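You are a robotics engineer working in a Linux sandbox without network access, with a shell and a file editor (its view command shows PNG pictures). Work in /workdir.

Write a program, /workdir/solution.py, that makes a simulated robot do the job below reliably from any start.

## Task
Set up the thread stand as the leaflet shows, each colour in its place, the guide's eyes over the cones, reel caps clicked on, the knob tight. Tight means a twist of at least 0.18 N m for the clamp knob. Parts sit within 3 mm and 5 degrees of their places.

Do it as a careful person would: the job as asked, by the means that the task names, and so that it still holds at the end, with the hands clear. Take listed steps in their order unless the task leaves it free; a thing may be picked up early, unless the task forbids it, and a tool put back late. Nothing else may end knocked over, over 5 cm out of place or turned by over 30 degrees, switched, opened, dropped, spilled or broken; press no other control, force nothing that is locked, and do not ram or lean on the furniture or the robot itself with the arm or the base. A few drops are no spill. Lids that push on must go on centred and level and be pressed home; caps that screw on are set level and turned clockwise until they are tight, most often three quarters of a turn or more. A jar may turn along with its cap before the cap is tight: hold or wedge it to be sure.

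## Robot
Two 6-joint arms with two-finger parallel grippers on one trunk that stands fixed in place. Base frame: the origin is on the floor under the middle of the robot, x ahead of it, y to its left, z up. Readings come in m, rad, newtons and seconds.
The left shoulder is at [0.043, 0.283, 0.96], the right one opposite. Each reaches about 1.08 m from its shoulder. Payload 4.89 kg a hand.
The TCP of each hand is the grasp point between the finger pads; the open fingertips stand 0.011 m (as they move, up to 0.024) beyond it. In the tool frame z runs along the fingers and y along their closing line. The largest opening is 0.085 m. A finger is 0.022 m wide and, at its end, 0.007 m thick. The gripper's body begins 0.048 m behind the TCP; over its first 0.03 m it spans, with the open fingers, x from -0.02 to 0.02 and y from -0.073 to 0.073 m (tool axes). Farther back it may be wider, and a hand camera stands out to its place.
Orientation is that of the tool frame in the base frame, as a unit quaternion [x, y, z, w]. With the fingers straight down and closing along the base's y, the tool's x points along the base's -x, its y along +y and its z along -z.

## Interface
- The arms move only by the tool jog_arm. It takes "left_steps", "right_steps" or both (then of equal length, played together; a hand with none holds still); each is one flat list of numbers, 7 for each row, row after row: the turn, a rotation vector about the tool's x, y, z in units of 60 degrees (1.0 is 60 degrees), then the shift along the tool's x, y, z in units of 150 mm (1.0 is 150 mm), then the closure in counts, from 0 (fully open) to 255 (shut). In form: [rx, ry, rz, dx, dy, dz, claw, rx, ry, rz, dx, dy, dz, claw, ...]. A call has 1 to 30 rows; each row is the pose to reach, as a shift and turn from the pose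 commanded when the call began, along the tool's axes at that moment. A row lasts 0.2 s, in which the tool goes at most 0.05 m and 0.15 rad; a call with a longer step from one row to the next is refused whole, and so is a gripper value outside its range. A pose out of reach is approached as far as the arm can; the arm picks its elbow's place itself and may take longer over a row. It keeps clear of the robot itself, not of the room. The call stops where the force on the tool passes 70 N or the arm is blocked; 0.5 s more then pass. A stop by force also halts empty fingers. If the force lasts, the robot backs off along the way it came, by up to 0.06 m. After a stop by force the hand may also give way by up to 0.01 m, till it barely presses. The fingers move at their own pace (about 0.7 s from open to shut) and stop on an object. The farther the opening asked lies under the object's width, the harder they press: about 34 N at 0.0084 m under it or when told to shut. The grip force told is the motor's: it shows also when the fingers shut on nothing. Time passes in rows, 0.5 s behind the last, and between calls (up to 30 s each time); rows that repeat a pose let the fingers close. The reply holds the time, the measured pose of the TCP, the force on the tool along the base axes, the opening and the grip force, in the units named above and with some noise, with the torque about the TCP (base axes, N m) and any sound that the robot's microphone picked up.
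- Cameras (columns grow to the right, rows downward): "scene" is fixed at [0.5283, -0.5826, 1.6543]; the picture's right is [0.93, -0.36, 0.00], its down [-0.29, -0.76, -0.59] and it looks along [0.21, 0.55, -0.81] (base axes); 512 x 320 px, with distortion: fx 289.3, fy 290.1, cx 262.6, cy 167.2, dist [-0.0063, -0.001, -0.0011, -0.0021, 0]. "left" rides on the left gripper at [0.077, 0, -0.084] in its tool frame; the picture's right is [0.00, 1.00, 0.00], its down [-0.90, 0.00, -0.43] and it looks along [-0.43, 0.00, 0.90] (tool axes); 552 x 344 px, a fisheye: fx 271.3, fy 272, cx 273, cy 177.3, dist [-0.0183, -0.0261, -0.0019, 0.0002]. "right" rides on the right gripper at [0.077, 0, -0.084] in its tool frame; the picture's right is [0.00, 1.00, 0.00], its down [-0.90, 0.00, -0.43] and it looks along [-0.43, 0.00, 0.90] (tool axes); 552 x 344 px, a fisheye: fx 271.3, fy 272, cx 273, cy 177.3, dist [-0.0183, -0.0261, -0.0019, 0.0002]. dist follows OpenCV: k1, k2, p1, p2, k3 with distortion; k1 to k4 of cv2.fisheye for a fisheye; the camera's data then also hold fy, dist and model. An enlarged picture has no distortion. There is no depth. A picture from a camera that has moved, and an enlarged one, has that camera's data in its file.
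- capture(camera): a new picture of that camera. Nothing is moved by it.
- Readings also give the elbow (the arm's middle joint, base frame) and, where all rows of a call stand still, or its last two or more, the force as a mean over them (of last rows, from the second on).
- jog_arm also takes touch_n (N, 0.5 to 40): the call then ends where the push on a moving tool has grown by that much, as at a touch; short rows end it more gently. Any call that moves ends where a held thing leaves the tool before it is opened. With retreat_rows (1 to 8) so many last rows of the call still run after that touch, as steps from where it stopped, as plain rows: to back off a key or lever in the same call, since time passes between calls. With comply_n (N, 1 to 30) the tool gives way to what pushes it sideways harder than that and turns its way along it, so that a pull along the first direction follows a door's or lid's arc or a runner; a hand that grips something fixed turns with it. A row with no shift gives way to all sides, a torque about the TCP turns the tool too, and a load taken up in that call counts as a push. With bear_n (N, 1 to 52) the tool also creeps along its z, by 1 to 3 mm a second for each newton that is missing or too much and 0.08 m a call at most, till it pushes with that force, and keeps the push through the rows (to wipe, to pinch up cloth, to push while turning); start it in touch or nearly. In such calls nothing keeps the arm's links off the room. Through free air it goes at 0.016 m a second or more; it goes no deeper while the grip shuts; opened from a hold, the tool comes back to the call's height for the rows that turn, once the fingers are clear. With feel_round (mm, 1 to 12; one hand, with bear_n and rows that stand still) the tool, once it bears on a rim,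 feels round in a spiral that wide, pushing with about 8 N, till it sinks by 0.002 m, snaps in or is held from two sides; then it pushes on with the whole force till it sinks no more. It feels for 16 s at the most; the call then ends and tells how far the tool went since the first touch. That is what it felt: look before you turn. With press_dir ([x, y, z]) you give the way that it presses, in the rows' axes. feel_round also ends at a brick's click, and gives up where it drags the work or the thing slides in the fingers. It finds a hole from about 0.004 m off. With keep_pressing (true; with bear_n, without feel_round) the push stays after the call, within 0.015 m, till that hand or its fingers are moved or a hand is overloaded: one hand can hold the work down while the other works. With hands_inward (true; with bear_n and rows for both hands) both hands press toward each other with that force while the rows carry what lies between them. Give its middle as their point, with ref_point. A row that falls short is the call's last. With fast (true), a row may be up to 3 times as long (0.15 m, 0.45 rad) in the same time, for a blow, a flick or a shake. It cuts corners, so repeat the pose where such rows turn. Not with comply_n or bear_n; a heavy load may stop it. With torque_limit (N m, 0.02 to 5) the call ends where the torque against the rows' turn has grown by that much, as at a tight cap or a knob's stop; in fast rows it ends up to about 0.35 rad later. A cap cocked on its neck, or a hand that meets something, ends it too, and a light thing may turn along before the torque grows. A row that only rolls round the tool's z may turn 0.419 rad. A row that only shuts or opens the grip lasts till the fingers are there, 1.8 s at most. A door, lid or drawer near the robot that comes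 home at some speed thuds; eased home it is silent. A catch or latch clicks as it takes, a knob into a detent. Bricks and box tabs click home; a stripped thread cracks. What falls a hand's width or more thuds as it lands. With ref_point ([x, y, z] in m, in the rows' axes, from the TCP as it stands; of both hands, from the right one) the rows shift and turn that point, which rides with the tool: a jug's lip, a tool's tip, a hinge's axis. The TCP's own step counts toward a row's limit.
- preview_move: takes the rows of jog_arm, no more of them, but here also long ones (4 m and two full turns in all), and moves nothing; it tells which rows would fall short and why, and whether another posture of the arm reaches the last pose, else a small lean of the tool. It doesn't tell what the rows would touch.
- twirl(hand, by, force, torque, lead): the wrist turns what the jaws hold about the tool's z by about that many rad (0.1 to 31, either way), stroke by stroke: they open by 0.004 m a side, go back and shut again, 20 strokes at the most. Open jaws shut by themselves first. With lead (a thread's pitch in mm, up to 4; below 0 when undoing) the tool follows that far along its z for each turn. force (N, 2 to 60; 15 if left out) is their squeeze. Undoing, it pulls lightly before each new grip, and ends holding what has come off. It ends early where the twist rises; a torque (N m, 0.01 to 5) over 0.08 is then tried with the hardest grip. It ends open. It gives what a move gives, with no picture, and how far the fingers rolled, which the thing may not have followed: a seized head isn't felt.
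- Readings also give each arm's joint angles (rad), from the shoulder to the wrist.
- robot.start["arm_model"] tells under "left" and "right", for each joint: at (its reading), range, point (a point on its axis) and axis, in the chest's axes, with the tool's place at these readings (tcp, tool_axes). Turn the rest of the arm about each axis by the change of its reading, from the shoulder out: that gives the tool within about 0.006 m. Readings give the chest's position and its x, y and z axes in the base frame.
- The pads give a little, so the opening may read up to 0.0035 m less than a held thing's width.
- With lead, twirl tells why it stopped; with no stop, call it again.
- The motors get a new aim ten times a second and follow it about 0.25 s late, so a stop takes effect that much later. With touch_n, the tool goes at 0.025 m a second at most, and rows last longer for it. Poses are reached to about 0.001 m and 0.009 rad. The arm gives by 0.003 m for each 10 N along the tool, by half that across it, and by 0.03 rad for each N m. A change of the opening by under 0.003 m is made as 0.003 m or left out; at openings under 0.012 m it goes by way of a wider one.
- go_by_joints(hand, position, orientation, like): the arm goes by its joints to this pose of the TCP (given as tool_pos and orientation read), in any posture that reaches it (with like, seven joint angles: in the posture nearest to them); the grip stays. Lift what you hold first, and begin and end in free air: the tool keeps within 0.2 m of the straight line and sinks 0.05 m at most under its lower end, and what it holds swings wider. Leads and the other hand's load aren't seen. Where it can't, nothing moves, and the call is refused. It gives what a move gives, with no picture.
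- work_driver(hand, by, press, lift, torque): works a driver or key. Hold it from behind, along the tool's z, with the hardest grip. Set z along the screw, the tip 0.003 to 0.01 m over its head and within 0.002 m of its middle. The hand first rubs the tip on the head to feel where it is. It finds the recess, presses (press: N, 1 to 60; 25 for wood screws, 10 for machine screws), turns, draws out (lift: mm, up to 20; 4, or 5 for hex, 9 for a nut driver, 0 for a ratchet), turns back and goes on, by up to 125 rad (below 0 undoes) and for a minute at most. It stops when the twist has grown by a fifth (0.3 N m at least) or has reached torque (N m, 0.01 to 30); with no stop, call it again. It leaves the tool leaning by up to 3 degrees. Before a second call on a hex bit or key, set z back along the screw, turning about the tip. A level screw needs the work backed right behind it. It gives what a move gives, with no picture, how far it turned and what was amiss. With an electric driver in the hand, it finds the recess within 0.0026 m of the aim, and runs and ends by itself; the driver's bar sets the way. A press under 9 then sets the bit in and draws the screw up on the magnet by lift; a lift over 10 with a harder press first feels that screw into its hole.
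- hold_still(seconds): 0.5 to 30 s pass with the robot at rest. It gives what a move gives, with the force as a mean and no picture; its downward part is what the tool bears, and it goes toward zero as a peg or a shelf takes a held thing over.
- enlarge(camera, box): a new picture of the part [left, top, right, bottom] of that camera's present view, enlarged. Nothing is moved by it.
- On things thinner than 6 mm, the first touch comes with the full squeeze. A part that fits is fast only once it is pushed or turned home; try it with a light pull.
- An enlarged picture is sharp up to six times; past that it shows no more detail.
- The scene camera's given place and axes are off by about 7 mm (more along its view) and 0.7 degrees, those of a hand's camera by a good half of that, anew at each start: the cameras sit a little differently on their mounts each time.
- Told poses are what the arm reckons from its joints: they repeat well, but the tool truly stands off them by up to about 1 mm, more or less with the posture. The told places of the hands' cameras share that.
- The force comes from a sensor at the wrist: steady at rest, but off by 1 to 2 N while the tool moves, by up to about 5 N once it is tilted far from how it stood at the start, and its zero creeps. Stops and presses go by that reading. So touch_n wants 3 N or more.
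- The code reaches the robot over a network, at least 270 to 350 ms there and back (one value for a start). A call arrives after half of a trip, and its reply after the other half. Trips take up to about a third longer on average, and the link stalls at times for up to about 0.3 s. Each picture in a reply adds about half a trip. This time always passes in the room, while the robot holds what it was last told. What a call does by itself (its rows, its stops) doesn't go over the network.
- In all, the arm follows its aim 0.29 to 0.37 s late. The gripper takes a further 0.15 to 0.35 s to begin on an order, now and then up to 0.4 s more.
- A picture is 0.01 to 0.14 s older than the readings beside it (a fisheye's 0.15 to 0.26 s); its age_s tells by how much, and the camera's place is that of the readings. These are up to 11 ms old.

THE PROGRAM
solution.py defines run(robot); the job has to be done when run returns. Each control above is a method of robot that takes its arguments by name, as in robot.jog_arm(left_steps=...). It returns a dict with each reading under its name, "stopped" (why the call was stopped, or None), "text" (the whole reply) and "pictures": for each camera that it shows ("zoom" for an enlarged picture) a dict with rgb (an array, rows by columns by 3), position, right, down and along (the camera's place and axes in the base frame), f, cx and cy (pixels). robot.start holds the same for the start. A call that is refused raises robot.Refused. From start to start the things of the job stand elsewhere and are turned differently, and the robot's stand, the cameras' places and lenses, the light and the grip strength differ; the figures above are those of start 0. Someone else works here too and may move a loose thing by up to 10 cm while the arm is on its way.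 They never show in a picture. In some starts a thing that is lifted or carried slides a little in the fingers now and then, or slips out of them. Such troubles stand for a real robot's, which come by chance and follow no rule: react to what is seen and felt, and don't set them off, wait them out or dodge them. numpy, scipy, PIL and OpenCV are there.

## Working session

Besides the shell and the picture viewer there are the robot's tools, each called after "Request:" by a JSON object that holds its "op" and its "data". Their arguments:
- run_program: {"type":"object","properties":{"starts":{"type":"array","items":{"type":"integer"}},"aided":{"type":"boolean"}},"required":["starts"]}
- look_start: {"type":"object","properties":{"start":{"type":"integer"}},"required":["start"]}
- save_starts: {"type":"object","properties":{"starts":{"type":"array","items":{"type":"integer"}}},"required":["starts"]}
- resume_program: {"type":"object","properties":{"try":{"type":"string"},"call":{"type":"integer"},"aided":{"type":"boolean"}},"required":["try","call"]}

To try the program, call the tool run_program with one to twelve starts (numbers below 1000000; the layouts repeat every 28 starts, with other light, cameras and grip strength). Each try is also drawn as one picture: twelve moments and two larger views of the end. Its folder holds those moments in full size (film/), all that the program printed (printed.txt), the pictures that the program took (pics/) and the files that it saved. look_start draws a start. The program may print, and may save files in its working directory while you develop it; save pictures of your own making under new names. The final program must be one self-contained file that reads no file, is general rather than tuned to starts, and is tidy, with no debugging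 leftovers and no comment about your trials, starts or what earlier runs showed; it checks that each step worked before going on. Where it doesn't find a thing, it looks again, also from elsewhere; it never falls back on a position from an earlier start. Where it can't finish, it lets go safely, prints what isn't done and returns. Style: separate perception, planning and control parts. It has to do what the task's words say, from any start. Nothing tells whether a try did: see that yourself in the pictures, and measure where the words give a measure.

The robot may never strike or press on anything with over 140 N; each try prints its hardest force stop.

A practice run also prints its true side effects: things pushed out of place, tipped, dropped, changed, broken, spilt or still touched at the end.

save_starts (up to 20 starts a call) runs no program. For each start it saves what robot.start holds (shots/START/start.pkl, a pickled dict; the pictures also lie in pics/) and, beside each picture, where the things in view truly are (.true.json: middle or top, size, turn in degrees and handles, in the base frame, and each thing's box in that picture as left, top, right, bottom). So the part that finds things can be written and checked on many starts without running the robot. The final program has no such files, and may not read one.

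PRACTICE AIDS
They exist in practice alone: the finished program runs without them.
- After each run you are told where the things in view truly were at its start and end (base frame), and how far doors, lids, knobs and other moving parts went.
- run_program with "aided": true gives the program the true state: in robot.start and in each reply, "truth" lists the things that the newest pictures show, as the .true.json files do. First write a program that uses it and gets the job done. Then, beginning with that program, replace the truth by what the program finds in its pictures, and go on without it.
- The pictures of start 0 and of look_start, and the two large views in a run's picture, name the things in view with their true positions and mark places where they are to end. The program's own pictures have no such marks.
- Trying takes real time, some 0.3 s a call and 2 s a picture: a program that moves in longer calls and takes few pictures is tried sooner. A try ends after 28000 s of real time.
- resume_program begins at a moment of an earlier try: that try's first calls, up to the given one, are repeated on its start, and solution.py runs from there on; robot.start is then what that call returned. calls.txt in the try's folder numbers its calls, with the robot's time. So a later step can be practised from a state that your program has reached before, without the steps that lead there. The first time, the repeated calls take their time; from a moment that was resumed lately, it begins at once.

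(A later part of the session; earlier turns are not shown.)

```bash
cd /workdir; cat dev/a_geometry.py
```

```text
"""Sets up the thread stand as its leaflet shows.

The file has five parts: geometry (shapes of the kit and of the hand), perception (pictures to
poses), planning (grasps and paths), control (arm moves and contacts) and the job itself.
Lengths are in metres, angles in radians.
"""
import itertools
from dataclasses import dataclass, replace

import cv2
import numpy as np
from scipy.spatial.transform import Rotation

DEG = np.pi / 180
UP = np.array([0.0, 0.0, 1.0])
HANDS = ("left", "right")
SIDE = {"left": 1, "right": -1}


class Setback(Exception):
    """A step did not work out; it may be tried again."""


class Failure(Exception):
    """The job cannot be finished."""


# ======================================================================================
# Geometry
# ======================================================================================

def turn(vector):
    return Rotation.from_rotvec(vector).as_matrix()


def turn_vector(matrix):
    return Rotation.from_matrix(matrix).as_rotvec()


def yaw_turn(angle):
    c, s = np.cos(angle), np.sin(angle)
    return np.array([[c, -s, 0.0], [s, c, 0.0], [0.0, 0.0, 1.0]])


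def wrap(angle, period=2 * np.pi):
    return (angle + period / 2) % period - period / 2


def unit(vectors):
    return vectors / np.maximum(np.linalg.norm(vectors, axis=-1, keepdims=True), 1e-12)


class Pose:
    """A place and an orientation; the columns of R are the frame's axes."""

    def __init__(self, p=(0, 0, 0), R=None):
        self.p = np.array(p, float)
        self.R = np.eye(3) if R is None else np.array(R, float)

    def __mul__(self, other):
        return Pose(self.p + self.R @ other.p, self.R @ other.R)

    def inverse(self):
        return Pose(-self.R.T @ self.p, self.R.T)

    def apply(self, points):
        return np.asarray(points) @ self.R.T + self.p

    def local(self, points):
        return (np.asarray(points) - self.p) @ self.R

    def shifted(self, shift):
        return Pose(self.p + shift, self.R)

    def raised(self, height):
        return Pose(self.p + height * UP, self.R)

    def nudged(self, change, frame):
        """Shifted by change[:3] along the frame's axes and turned by change[3:] about them."""
        return frame * Pose(change[:3], turn(change[3:])) * frame.inverse() * self

    @property
    def yaw(self):
        return np.arctan2(self.R[1, 0], self.R[0, 0])

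    @property
    def tilt(self):
        return np.arccos(np.clip(self.R[2, 2], -1, 1))


def tool_axes(azimuth, lean):
    """Fingers down, closing across `azimuth` and leaning toward it; the camera is on the other side."""
    return yaw_turn(azimuth) @ turn([0, -lean, 0]) @ np.diag([-1.0, 1.0, -1.0])


def azimuth_of(tool):
    return np.arctan2(-tool.R[0, 1], tool.R[1, 1])


def line(start, end, spacing=0.003):
    """Sample points along a straight edge, with its direction at each."""
    start, end = np.array(start, float), np.array(end, float)
    count = int(np.clip(np.linalg.norm(end - start) / spacing, 3, 24))
    share = (np.arange(count) + 1.0) / (count + 1)
    return start + share[:, None] * (end - start), np.tile(unit(end - start), (count, 1))


def circle(centre, radius):
    """Sample points round a level circle, with its direction at each."""
    count = int(np.clip(radius / 0.0004, 12, 40))
    angle = (np.arange(count) + 0.5) * 2 * np.pi / count
    c, s = np.cos(angle), np.sin(angle)
    return centre + radius * np.c_[c, s, 0 * c], np.c_[-s, c, 0 * c]


def box_distance(excess):
    """Signed distance from the excesses over a box's half sizes (last axis)."""
    return np.linalg.norm(np.maximum(excess, 0), axis=-1) + np.minimum(excess.max(axis=-1), 0)


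class Round:
    """A frustum along z. `seen` names the edges that show: (f)oot, (w)alls, (t)op, the rims' (o)utline.

    `bores` are the radii and heights of the mouths of its holes.
    """

    def __init__(self, radii, heights, seen="", at=(0, 0), bores=()):
        self.radii = np.broadcast_to(np.array(radii, float), 2)
        self.heights = np.array(heights, float)
        self.seen, self.at, self.bores = seen, np.array(at, float), bores

    def distance(self, points):
        z = points[..., 2]
        radial = np.hypot(points[..., 0] - self.at[0], points[..., 1] - self.at[1])
        radial = radial - np.interp(z, self.heights, self.radii)
        axial = np.maximum(self.heights[0] - z, z - self.heights[1])
        outside = np.hypot(np.maximum(radial, 0), np.maximum(axial, 0))
        return outside + np.minimum(np.maximum(radial, axial), 0)

    def edges(self, eye, toppled=False):
        foot, top = (np.append(self.at, z) for z in self.heights)
        slope = np.diff(self.radii)[0] / np.diff(self.heights)[0]
        seen = "ow" if toppled else self.seen
        for key, centre, radius, up in zip("ft", (foot, top), self.radii, (-1, 1)):
            points, directions = circle(centre, radius)
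            if key in seen:
                yield points, directions
            elif "o" in seen:
                wall_shows = ((eye - points) * (unit(points - centre) - slope * UP)).sum(axis=1) > 0
                outline = wall_shows != (up * (eye[2] - centre[2]) > 0)
                yield points[outline], directions[outline]
        for radius, height in self.bores:
            yield circle(np.append(self.at, height), radius)
        sight = eye - foot
        cosine = (self.radii[0] + slope * sight[2]) / max(np.hypot(*sight[:2]), 1e-9)
        if "w" in seen and abs(cosine) < 0.98:
            for side in (1, -1):
                angle = np.arctan2(sight[1], sight[0]) + side * np.arccos(cosine)
                outward = np.array([np.cos(angle), np.sin(angle), 0])
                yield line(foot + self.radii[0] * outward, top + self.radii[1] * outward)

    def skin(self):
        count = int(np.diff(self.heights)[0] / 0.012) + 2
        rings = [circle(np.append(self.at, z), r)[0][::2] for z, r in
                 zip(np.linspace(*self.heights, count), np.linspace(*self.radii, count))]
        return np.vstack(rings)


class Dome(Round):
    """A spheroid with its middle and its top at these heights; its outline shows."""

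    def __init__(self, radius, heights):
        super().__init__((radius, 0.45 * radius), heights)
        self.centre = np.array([0, 0, heights[0]])
        self.axes = np.array([radius, radius, heights[1] - heights[0]])

    def distance(self, points):
        return (np.linalg.norm((points - self.centre) / self.axes, axis=-1) - 1) * self.axes[2]

    def edges(self, eye, toppled=False):
        sight = (eye - self.centre) / self.axes
        level = unit(np.cross(UP, sight) + [1e-9, 0, 0])
        upward = np.cross(unit(sight), level)
        angle = np.arange(40)[:, None] * 9 * DEG
        rim = np.sqrt(1 - 1 / (sight @ sight)) * (np.cos(angle) * level + np.sin(angle) * upward)
        points = self.axes * (sight / (sight @ sight) + rim)
        shown = points[:, 2] > -0.003
        yield self.centre + points[shown], unit(self.axes * (np.cos(angle) * upward - np.sin(angle) * level))[shown]


class Brick:
    """A box, given by its spans. `seen` names the edges that show: (f)oot, (w)alls, (t)op."""

    def __init__(self, x, y, z, seen="", hole=None):
        spans = np.sort(np.array([x, y, z], float), axis=1)
        self.centre, self.half = spans.mean(axis=1), np.diff(spans, axis=1)[:, 0] / 2
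        self.seen, self.hole = seen, hole

    def distance(self, points):
        return box_distance(np.abs(points - self.centre) - self.half)

    def corners(self, margin=0.0):
        return self.centre + (self.half + margin) * np.array(list(itertools.product((-1, 1), repeat=3)))

    def edges(self, eye, toppled=False):
        ring = np.array([[1, 1], [-1, 1], [-1, -1], [1, -1]])

        def loop(half, level):
            return self.centre + np.c_[ring * half, np.full(4, level * self.half[2])]

        foot, top = loop(self.half[:2], -1), loop(self.half[:2], 1)
        loops = [rim for rim, key in ((foot, "f"), (top, "t")) if key in self.seen]
        if self.hole:
            loops.append(loop(np.array(self.hole) / 2, 1))
        for rim in loops:
            for i in range(4):
                yield line(rim[i - 1], rim[i], 0.002)
        if "w" in self.seen:
            for i in range(4):
                yield line(foot[i], top[i])

    def skin(self):
        counts = np.minimum(np.ceil(2 * self.half / 0.007).astype(int) + 1, 22)
        grid = np.array(list(itertools.product(*(np.linspace(-1, 1, n) for n in counts))))
        on_side = np.abs(grid[:, :2]).max(axis=1) > 0.999
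        return self.centre + self.half * grid[on_side | (grid[:, 2] > 0.999)]


class Slab(Brick):
    """A plate with round corners and eased edges; only its outline shows."""

    def __init__(self, half_x, half_y, height, corner, ease):
        super().__init__((-half_x, half_x), (-half_y, half_y), (0, height))
        self.corner, self.ease = corner, ease
        inner = self.half[:2] - corner
        rim, outward = [], []
        for axis, sign in itertools.product((0, 1), (1, -1)):
            normal = sign * np.eye(2)[axis]
            for along in np.linspace(-1, 1, int(np.clip(inner[1 - axis] / 0.004, 3, 28))):
                rim.append(normal * self.half[:2] + along * (inner * np.eye(2)[1 - axis]))
                outward.append(normal)
        if corner > 0.008:
            for angle in np.arange(11.25, 360, 22.5) * DEG:
                normal = np.array([np.cos(angle), np.sin(angle)])
                rim.append(np.sign(normal) * inner + corner * normal)
                outward.append(normal)
        self.rim, self.outward = np.array(rim), np.array(outward)

    def distance(self, points):
        excess = np.abs(points - self.centre) - self.half
        flat = box_distance(excess[..., :2] + self.corner) - self.corner
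        return box_distance(np.stack([flat, excess[..., 2]], axis=-1) + self.ease) - self.ease

    def edges(self, eye, toppled=False):
        top = 2 * self.half[2]
        facing = ((eye[:2] - self.rim) * self.outward).sum(axis=1)
        normal = unit(np.c_[np.full(len(facing), eye[2] - top), -facing])
        level = np.where(facing < 0, top - self.ease, self.ease) + self.ease * normal[:, 1]
        flat = self.rim + self.outward * (self.ease * (normal[:, 0] - 1))[:, None]
        yield np.c_[flat, level], np.c_[-self.outward[:, 1], self.outward[:, 0], 0 * level]


def both(half):
    return (-half, half)


# The kit. Each part's frame lies in the middle of its foot, z up. The base's y points to its socket.
CONE_COLOURS, REEL_COLOURS = ("red", "yellow", "blue"), ("green", "purple")
PLATE_TOP = 0.014
CONE_PINS = [(x, 0.008) for x in (-0.09, 0.0, 0.09)]
REEL_PINS = [(x, -0.052) for x in (-0.1, -0.045)]
CONE_PIN_TOP, REEL_PIN_TOP = 0.084, 0.079
SOCKET, SOCKET_TOP = (0.0, 0.058), 0.0416
RING, RING_TOP = (0.085, -0.05), 0.021
MAST_SHOULDER, TENON_TOP, MAST_LENGTH = 0.180, 0.1922, 0.205
HOLDER_FLANGE, REEL_TOP, GUIDE_TOP = 0.004, 0.055, 0.014
MAST_IN_BLOCK, BLOCK_TOP = 0.006, 0.032
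LEAFLET_SIZE, LEAFLET_LEAN = (0.42, 0.3), 30 * DEG

CONE = [Round(0.0275, (0, 0.004)), Round(0.024, (0.004, 0.0107)), Round((0.0287, 0.0213), (0.0107, 0.092), "fw"),
        Round((0.0213, 0.018), (0.092, 0.095)), Round(0.0121, (0.095, 0.1107), "fwt")]
REEL = [Round(0.01494, (0, 0.0045), "o", bores=[(0.0029, 0.0014)]), Round(0.0139, (0.0055, 0.0505), "fw"),
        Round(0.01496, (0.0505, 0.0547), "o", bores=[(0.0029, 0.0536)])]
SHAPES = {
    "base": [Slab(0.14, 0.078, PLATE_TOP + 0.001, 0.0207, 0.0038),
             Brick(both(0.014), SOCKET[1] + np.array(both(0.011)), (PLATE_TOP, SOCKET_TOP),
                   hole=(0.0162, 0.0102)),
             Round(0.0245, (PLATE_TOP, RING_TOP - 0.0005), at=RING, bores=[(0.0205, 0.02)])]
            + [Round(0.0027, (PLATE_TOP, CONE_PIN_TOP - 0.002), "t", at) for at in CONE_PINS]
            + [Round(0.0021, (PLATE_TOP, REEL_PIN_TOP - 0.001), "t", at) for at in REEL_PINS],
    "block": [Slab(0.04, 0.035, BLOCK_TOP, 0.004, 0.002)],
    "mast": [Brick(both(0.008), both(0.005), (0, MAST_SHOULDER - 0.001), "fwt"),
             Brick(both(0.0057), both(0.0035), (MAST_SHOULDER, TENON_TOP), "wt"),
             Round(0.003, (TENON_TOP, MAST_LENGTH - 0.001), "w"), Round(0.002, (MAST_LENGTH, 0.2055), "t")],
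    "holder": [Round(0.0279, (0, 0.0038), "o", bores=[(0.0032, 0.001)]), Round((0.0179, 0.0115), (0.0038, 0.036)),
               Round(0.011, (0.036, 0.0485), "w"), Round(0.0101, (0.0485, 0.0497), "t", bores=[(0.0033, 0.0485)])],
    **{f"{colour} cone": CONE for colour in CONE_COLOURS},
    **{f"{colour} reel": REEL for colour in REEL_COLOURS},
    "cap": [Round(0.0138, (0.0002, 0.0028), "o", bores=[(0.0022, 0.0002)]), Round((0.0125, 0.0073), (0.0028, 0.0042)),
            Round(0.0073, (0.0042, 0.0149), "t")],
    "cushion": [Round(0.0203, (-0.0005, 0.02), "f"), Round(0.0186, (0.02, 0.0209), "t"), Dome(0.019, (0.0236, 0.037))],
    "guide": [Slab(0.1049, 0.00905, GUIDE_TOP + 0.0004, 0.003, 0.003),
              Brick(both(0.007), both(0.005), (0.013, GUIDE_TOP - 0.0002), hole=(0.0112, 0.0072))]
             + [Brick(x + np.array(both(0.001)), (-0.044, -0.009), (0.006, 0.008)) for x, _ in CONE_PINS]
             + [Round(0.006, (0.0061, 0.0071), "t", (x, -0.05)) for x, _ in CONE_PINS],
    "knob": [Round(0.0084, (0, 0.0135), "fw", bores=[(0.003, 0)]), Round(0.014, (0.0135, 0.0236), "fwt")],
    "leaflet": [Brick(both(LEAFLET_SIZE[0] / 2), (0, LEAFLET_SIZE[1]), (-0.003, 0), "t")],
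}
# The tilts (degrees) at which a part that has fallen over comes to rest.
RESTING_TILTS = {"mast": (90,), "holder": (111,), "cushion": (90, 180), "cap": (117, 180), "knob": (67, 90, 180),
                 **{f"{colour} cone": (96,) for colour in CONE_COLOURS},
                 **{f"{colour} reel": (90,) for colour in REEL_COLOURS}}
SKINS = {kind: np.vstack([solid.skin() for solid in solids]) for kind, solids in SHAPES.items()}
BOUNDS = {kind: Brick(*zip(skin.min(axis=0) - 0.001, skin.max(axis=0) + 0.001))
          for kind, skin in SKINS.items()}


@dataclass(eq=False)
class Thing:
    kind: str
    pose: Pose

    def distance(self, points, within=0.05):
        """Signed distance of points to the thing; exact only up to `within`."""
        local = self.pose.local(points)
        distance = BOUNDS[self.kind].distance(local)
        near = distance < within
        if near.any():
            distance[near] = np.min([s.distance(local[near]) for s in SHAPES[self.kind]], axis=0)
        return distance

    def edges(self, eye):
        """Points and directions, in the thing's frame, of the edges that may show from `eye`."""
        eye = self.pose.local(eye)
        points, directions = zip(*(e for solid in SHAPES[self.kind] for e in solid.edges(eye, self.toppled)))
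        return np.vstack(points), np.vstack(directions)

    def skin(self):
        return self.pose.apply(SKINS[self.kind])

    @property
    def toppled(self):
        return self.kind != "leaflet" and self.pose.tilt > 20 * DEG

    @property
    def middle(self):
        return self.pose.apply(BOUNDS[self.kind].centre)


def resting(kind, axes, point, over, floor):
    """The pose of a part that is turned so and lies on the floor, with that point of it over a place."""
    return Pose([*(over[:2] - (axes @ point)[:2]), floor - (SKINS[kind] @ axes[2]).min()], axes)


# The hand, in the tool frame.
WIDEST = 0.085
PAD_HALF_WIDTH = 0.011
CAMERA_PLACE = np.array([0.077, 0.0, -0.084])


def fingertip(opening):
    """How far the fingertips stand beyond the TCP."""
    return np.interp(opening, [0, 0.028, 0.043, 0.057, 0.07, 0.085],
                     [0.0245, 0.0243, 0.0228, 0.0203, 0.0168, 0.011])


def squared(held):
    """The pose, in the tool frame, of a bar that the pads have turned about its axis till they lie flat on it."""
    x, y, _ = held.R[1]
    return held * Pose(R=yaw_turn(wrap(np.arctan2(y, x), np.pi / 2)))


def finger_bricks(opening):
    tip, gap = fingertip(opening), opening / 2
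    knuckle = np.interp(opening, [0, 0.03, WIDEST], [0.063, 0.068, 0.076])
    bricks = []
    for side in (1, -1):
        for half_x, y, z in ((PAD_HALF_WIDTH, (gap, gap + 0.007), (tip - 0.007, tip)),
                             (PAD_HALF_WIDTH, (gap, gap + 0.014), (tip - 0.039, tip - 0.007)),
                             (0.016, (gap + 0.001, gap + 0.032), (tip - 0.058, tip - 0.039)),
                             (0.019, (0.02, (gap + 0.032 + knuckle) / 2 + 0.003), (-0.06, tip - 0.058)),
                             (0.019, (0.03, knuckle), (-0.095, -0.048))):
            bricks.append(Brick(both(half_x), side * np.array(y), z))
    return bricks


# Edges of an open fingertip that stand out against the background; the other finger mirrors them.
FINGER_EDGES = [((-0.0107, 0.0427, -0.022), (-0.0107, 0.0427, 0.003)),
                ((-0.005, 0.0427, 0.0117), (0.006, 0.0427, 0.0117)),
                ((0.0104, 0.0435, 0.0095), (0.0104, 0.0485, 0.0095))]
PALM = Brick(both(0.02), both(0.044), (-0.105, -0.048))
HAND_BODY = [PALM,
             Brick((-0.056, -0.02), both(0.019), (-0.124, -0.084)),
             Brick((0.063, 0.102), both(0.016), (-0.118, -0.078)),
             Brick((0.03, 0.07), both(0.007), (-0.128, -0.1))]
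```

```bash
cd /workdir; sed -n 1,330p dev/b_perception.py
```

```text
# ======================================================================================
# Perception
# ======================================================================================

TABLE_HEIGHT = 0.74
WOOD = np.float32([0.62, 0.472, 0.35])  # the table's colour, which sets the white balance
COLOURS = {  # spans of hue (degrees), saturation and value
    "wood": ((15, 38), (0.28, 0.65), (0.2, 9)), "tan": ((31, 44), (0.28, 0.58), (0.42, 9)),
    "teal": ((160, 200), (0.25, 1), (0.2, 9)), "pink": ((315, 346), (0.26, 1), (0.3, 9)),
    "red": ((347, 372), (0.5, 1), (0.2, 9)), "yellow": ((40, 62), (0.58, 1), (0.3, 9)),
    "blue": ((208, 242), (0.42, 1), (0.2, 9)), "green": ((100, 156), (0.22, 1), (0.12, 9)),
    "purple": ((250, 302), (0.22, 1), (0.12, 9)),
    "white": ((0, 360), (0, 0.2), (0.47, 9)), "black": ((0, 360), (0, 0.27), (0, 0.42)),
}


class View:
    """An enlarged (pinhole) picture from a hand's camera."""

    def __init__(self, picture, tool, opening, mount, load=None):
        axes = np.column_stack([picture[key] for key in ("right", "down", "along")])
        u, _, vt = np.linalg.svd(axes)
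        self.told = Pose(picture["position"], u @ vt)
        self.tool, self.opening, self.mount, self.load = tool, opening, mount, load
        self.f, self.centre = picture["f"], np.array([picture["cx"], picture["cy"]])
        self.rgb = np.asarray(picture["rgb"], np.float32) / 255
        self.size = np.array(self.rgb.shape[1::-1])
        self._slopes, self._colours, self._hand_mask = {}, None, (None, None)

    @property
    def camera(self):
        """Where the camera truly is: the told pose, corrected by the error of its mount."""
        return self.told * Pose(self.mount[:3], turn(self.mount[3:]))

    def project(self, points, camera=None):
        local = (camera or self.camera).local(points)
        return self.f * local[..., :2] / np.maximum(local[..., 2:], 1e-3) + self.centre

    def contains(self, pixels, margin):
        return ((pixels >= margin) & (pixels < self.size - margin)).all(axis=-1)

    def pixel_size(self, point):
        return max(self.camera.local(point)[2], 0.03) / self.f

    def sample(self, image, pixels):
        """Values of an image at pixels (rows by columns by 2); zero outside of it."""
        pixels = np.clip(pixels, -9, 9999).astype(np.float32)
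        return cv2.remap(image, pixels[..., 0], pixels[..., 1], cv2.INTER_LINEAR)

    def slopes(self, blur):
        """Colour gradients along the columns and along the rows."""
        if blur not in self._slopes:
            lab = cv2.cvtColor(self.rgb, cv2.COLOR_RGB2Lab) * np.float32([1, 1.5, 1.5])
            lab = cv2.GaussianBlur(lab, (0, 0), blur)
            self._slopes[blur] = [cv2.Sobel(lab, -1, *order, scale=blur / 8) for order in ((1, 0), (0, 1))]
        return self._slopes[blur]

    def edge_strength(self, pixels, normals, blur):
        """Colour change across an edge; pixels is points by trials by 2, normals points by 2."""
        across = sum(self.sample(slope, pixels) * normals[:, i, None, None].astype(np.float32)
                     for i, slope in enumerate(self.slopes(blur)))
        return np.linalg.norm(across, axis=-1)

    def colour(self, name):
        """1 where the picture shows that colour."""
        if self._colours is None:
            rgb = cv2.GaussianBlur(self.rgb, (0, 0), 0.8)
            hue, saturation, value = cv2.split(cv2.cvtColor(rgb, cv2.COLOR_RGB2HSV))
            wooden = (hue > 10) & (hue < 45) & (saturation > 0.25) & (value > 0.2)
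            if wooden.mean() > 0.04:
                rgb = rgb * (WOOD / np.median(rgb[wooden], axis=0))
            self._colours = cv2.split(cv2.cvtColor(rgb, cv2.COLOR_RGB2HSV))
        hue, saturation, value = self._colours
        hues, saturations, values = COLOURS[name]
        return np.float32(((hue - hues[0]) % 360 <= hues[1] - hues[0])
                          & (saturation >= saturations[0]) & (saturation <= saturations[1])
                          & (value >= values[0]) & (value <= values[1]))

    def outlined(self, mask):
        """1 where the picture shows sharp edges well within the mask, and between those that lie close together."""
        sharp = (np.linalg.norm(np.dstack(self.slopes(1.0)), axis=-1) > 2.5) * cv2.erode(mask, np.ones((7, 7)))
        return cv2.morphologyEx(sharp, cv2.MORPH_CLOSE, np.ones((31, 31))) * mask

    def blank_out(self, mask, points):
        """Clears the mask where the convex hull of the points shows."""
        points = points[self.camera.local(points)[:, 2] > 0.002]
        if len(points) > 2:
            pixels = np.clip(self.project(points), -20000, 20000)
            cv2.fillConvexPoly(mask, cv2.convexHull(pixels.astype(np.int32)), 0)

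    def open_to_view(self):
        """1 where the robot's own hand, and the load that is to be overlooked, are not in the way."""
        key = self.mount.tobytes()
        if self._hand_mask[0] != key:
            margin = 0.0015 if self.mount.any() else 0.007
            mask = np.ones(self.rgb.shape[:2], np.uint8)
            for brick in finger_bricks(self.opening) + [PALM]:
                self.blank_out(mask, self.tool.apply(brick.corners(margin)))
            if self.load:
                self.blank_out(mask, (self.tool * self.load.pose).apply(BOUNDS[self.load.kind].corners(0.005)))
            self._hand_mask = (key, mask.astype(np.float32))
        return self._hand_mask[1]

    def unexplained(self, things, margin):
        """1 where neither the hand nor, within so many pixels, one of the things shows."""
        mask = np.uint8(self.open_to_view())
        for thing in things:
            for solid in SHAPES[thing.kind]:
                self.blank_out(mask, thing.pose.apply(solid.skin()))
        return np.float32(cv2.erode(mask, np.ones((2 * margin + 1, 2 * margin + 1))))

    def sees(self, points, things):
        """Which points are in the picture and hidden neither by the hand nor by the things."""
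        camera = self.camera
        pixels = self.project(points, camera)
        seen = self.contains(pixels, 5) & (self.sample(self.open_to_view(), pixels[None])[0] > 0.99)
        if seen.any():
            reach = np.r_[np.arange(0.0015, 0.03, 0.0015), np.arange(0.03, 0.26, 0.004)]
            rays = points[seen, None] + reach[:, None] * unit(camera.p - points[seen])[:, None]
            free = np.ones(len(rays), bool)
            for thing in things:
                radius = np.linalg.norm(BOUNDS[thing.kind].half)
                if np.linalg.norm(rays[::3, ::6] - thing.middle, axis=-1).min() < radius + 0.04:
                    free &= thing.distance(rays, within=0.0).min(axis=1) > -0.0004
            seen[seen] = free
        return seen


class EdgeSet:
    """Points on the edges of one body, in its own frame, as one view shows them."""

    def __init__(self, view, points, directions):
        self.view, self.points, self.directions = view, points, directions
        self.targets = self.normals = self.found = None

    @classmethod
    def of_thing(cls, view, thing, others=()):
        points, directions = thing.edges(view.camera.p)
        seen = view.sees(thing.pose.apply(points), [thing, *others])
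        return cls(view, points[seen], directions[seen])

    @classmethod
    def of_fingers(cls, view):
        lines = [line(*(np.array(edge) * [1, side, 1]), 0.0007) for edge in FINGER_EDGES for side in (1, -1)]
        points, directions = (np.vstack(part) for part in zip(*lines))
        seen = view.contains(view.project(view.tool.apply(points)), 16)
        return cls(view, points[seen], directions[seen])

    def __len__(self):
        return len(self.points)

    def projected(self, pose):
        camera = self.view.camera
        pixels = self.view.project(pose.apply(self.points), camera)
        along = unit(self.view.project(pose.apply(self.points + 1e-4 * self.directions), camera) - pixels)
        return pixels, np.c_[along[:, 1], -along[:, 0]]

    def match(self, pose, reach):
        """Finds the edge nearest to each point, within `reach` pixels across it."""
        pixels, normals = self.projected(pose)
        step = 0.5
        across = np.arange(-reach - step, reach + 1.5 * step, step)
        trials = pixels[:, None] + across[:, None] * normals[:, None]
        along = np.c_[-normals[:, 1], normals[:, 0]][:, None]
        strength = np.mean([self.view.edge_strength(trials + s * along, normals, 1.0)
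                            for s in (-1.5, 0, 1.5)], axis=0)
        middle, before, after = strength[:, 1:-1], strength[:, :-2], strength[:, 2:]
        merit = np.where((middle >= before) & (middle > after), np.sqrt(middle), 0)
        best = (merit * np.exp(-0.5 * (across[1:-1] / (0.7 * reach)) ** 2)).argmax(axis=1)
        rows = np.arange(len(best))
        a, b, c = before[rows, best], middle[rows, best], after[rows, best]
        offset = across[best + 1] + step * np.clip(0.5 * (a - c) / np.minimum(a - 2 * b + c, -1e-6), -1, 1)
        self.targets, self.normals = pixels + offset[:, None] * normals, normals
        self.found = np.where(merit[rows, best] > 0, np.clip((b - 0.7) / 1.5, 0, 1), 0)

    def misfit(self, pose):
        return ((self.view.project(pose.apply(self.points)) - self.targets) * self.normals).sum(axis=1)


def least_squares(misfit, weights, start, spread, scale):
    """Robust Gauss-Newton with a prior of the given spread round zero."""
    x = start.copy()
    free = np.flatnonzero(spread)
    prior = np.diag(spread[free] ** -2.0)
    residual = misfit(x)
    slopes = np.column_stack([(misfit(x + 1e-5 * np.eye(len(x))[i]) - residual) / 1e-5 for i in free])
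    for _ in range(6):
        weighted = slopes * (weights / (1 + (residual / scale) ** 2) ** 2)[:, None]
        normal = weighted.T @ slopes + prior
        step = -np.linalg.solve(normal, weighted.T @ residual + prior @ x[free])
        x[free] += step
        residual = residual + slopes @ step
    return x


@dataclass
class Fit:
    """A fitted pose, the share of its edge points that the pictures bear out, and how many were in view."""
    pose: Pose
    support: float = 0.0
    count: int = 0

    def weight(self):
        """Ranks fits of which different numbers of points are in view."""
        return self.support * self.count ** 0.15


def coarse_search(edge_sets, pose, frame, reach, yaws):
    """The shift in the frame's xy plane and the turn about its z that put most edge points on edges."""
    pixel = min(e.view.pixel_size(pose.p) for e in edge_sets)
    step = max(1.5 * pixel, reach / 16)
    axis = np.arange(-np.ceil(reach / step), np.ceil(reach / step) + 1) * step
    shifts = np.array([(x, y, 0) for x in axis for y in axis]) @ frame.R.T
    best = (-1.0, pose)
    for yaw in yaws:
        turned = pose.nudged([0, 0, 0, 0, 0, yaw], frame)
        score = np.zeros(len(shifts))
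        for edges in edge_sets:
            view, some = edges.view, slice(None, None, 1 + len(edges) // 130)
            blur = float(np.clip(np.round(0.6 * step / view.pixel_size(pose.p)), 1, 4))
            trials = view.project(turned.apply(edges.points[some])[:, None] + shifts)
            strength = view.edge_strength(trials, edges.projected(turned)[1][some], blur)
            score += (strength / (strength + 2.5)).mean(axis=0) * len(edges)
        score *= 1 - 0.04 * (np.linalg.norm(shifts, axis=1) / reach) ** 2 - 0.04 * (yaw / (max(yaws) or 1)) ** 2
        if score.max() > best[0]:
            best = (score.max(), turned.shifted(shifts[score.argmax()]))
    return best[1]


def fit_pose(thing, views, others, spread, reach=0.0, yaws=(0.0,), frame=None, squash=0.0):
    """Fits a thing's edges to the views.

    `spread` is the prior for its shifts along and turns about the axes of `frame` (0: fixed), by default a
    level one at its foot; `squash` that for the share by which it is narrower along the frame's z.
    With `reach`, a coarse search over that far and over `yaws` comes first.
    """
    def edges_at(pose):
        trial = Thing(thing.kind, pose)
        sets = [EdgeSet.of_thing(view, trial, [t for t in others if t is not thing]) for view in views]
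        return [edges for edges in sets if len(edges) >= 6]

    start, spread, frame = thing.pose, np.append(spread, squash), frame or Pose(thing.pose.p)
    edge_sets = edges_at(start)
    if reach and edge_sets:
        start = coarse_search(edge_sets, start, frame, reach, yaws)
        edge_sets = edges_at(start)
    if not edge_sets:
        return Fit(start)
    change, across = np.zeros(7), frame.R[:, 2] @ start.R

    def shown(x):
        return start.nudged(x[:6], frame) * Pose(R=np.eye(3) - x[6] * np.outer(across, across))

    def misfit(x):
        return np.concatenate([edges.misfit(shown(x)) for edges in edge_sets])

    for pixels in (7, 4, 3, 2.5):
        for edges in edge_sets:
            edges.match(shown(change), pixels)
        found = np.concatenate([edges.found for edges in edge_sets])
        change = least_squares(misfit, found, change, spread, 0.6 * pixels)
    return Fit(start.nudged(change[:6], frame), (found * (np.abs(misfit(change)) < 1.5)).mean(), len(found))


def base_in_view(base, view, others=()):
    """Where one view alone puts the base, even if the camera's mount is not known yet."""
    return fit_pose(base, [view], others, [0.01] * 5 + [0.03], 0.022, np.arange(-2, 3) * 1.5 * DEG)


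def calibrate(base, views, mounts, others=()):
    """Fits the base's pose and the errors of the cameras' mounts together; gives the support.

    The base, seen from afar, tells how each camera is turned; the open fingertips tell where it sits.
    """
    start = base.pose
    spread = np.r_[0.02, 0.02, 0.0006, 0, 0, 0.1, np.tile([0.005] * 3 + [0.007] * 3, len(mounts))]
    x = np.concatenate([np.zeros(6), *mounts])

    def misfit(values):
        for i, mount in enumerate(mounts):
            mount[:] = values[6 + 6 * i:12 + 6 * i]
        base.pose = start.nudged(values[:6], Pose(start.p))
        return np.concatenate([edges.misfit(base.pose) for edges in outlines]
                              + [edges.misfit(edges.view.tool) for edges in fingers])

    def adjust(scale):
        found = np.concatenate([edges.found for edges in outlines + fingers])
        values = least_squares(misfit, found, x, spread, scale)
        return values, (found * (np.abs(misfit(values)) < 1.5)).mean()

    outlines, fingers = [], []
    for view in views:
        fit = base_in_view(base, view)
        edges = EdgeSet.of_thing(view, Thing("base", fit.pose), others)
        if fit.support > 0.4 and len(edges) > 30:
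            edges.match(fit.pose, 2.5)
            outlines.append(edges)
    if len(outlines) < 2:
        return 0.0
    for scale in (30, 10, 3):
        x, support = adjust(scale)
    outlines = [edges for edges in (EdgeSet.of_thing(view, base, others) for view in views) if len(edges) > 30]
    for pixels in (24, 12, 6, 3, 2):
        fingers = [EdgeSet.of_fingers(view) for view in views]
        for edges in fingers:
            edges.match(edges.view.tool, pixels)
        for edges in outlines:
            edges.match(base.pose, min(pixels, 4))
        x, support = adjust(0.6 * pixels)
    return support


# How each kind shows from above: its colour, the height and the half sizes of that patch.
PATCHES = {
    "base": ("teal", PLATE_TOP, (0.14, 0.078)), "leaflet": ("white", 0.0, (0.21, 0.025)),
    "block": ("tan", 0.028, (0.04, 0.035)), "guide": ("white", 0.012, (0.105, 0.01)),
    "holder": ("white", 0.004, 0.028), "cushion": ("pink", 0.027, 0.018),
    "cap": ("black", 0.004, 0.014), "knob": ("black", 0.018, 0.014),
    **{f"{colour} cone": (colour, 0.04, 0.026) for colour in CONE_COLOURS},
    **{f"{colour} reel": (colour, 0.015, 0.012) for colour in REEL_COLOURS},
}
CELL = 0.004
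GRID = np.stack(np.meshgrid(np.arange(0.35, 1.4, CELL), np.arange(-0.85, 0.85, CELL), indexing="ij"), axis=-1)
LYING_FLAT = [0.01, 0.01, 0.0007, 0, 0, 0.1]


def map_of(colour, height, views, known=()):
    """The table seen from above: in what share of the views a cell, at that height, has the colour.
```

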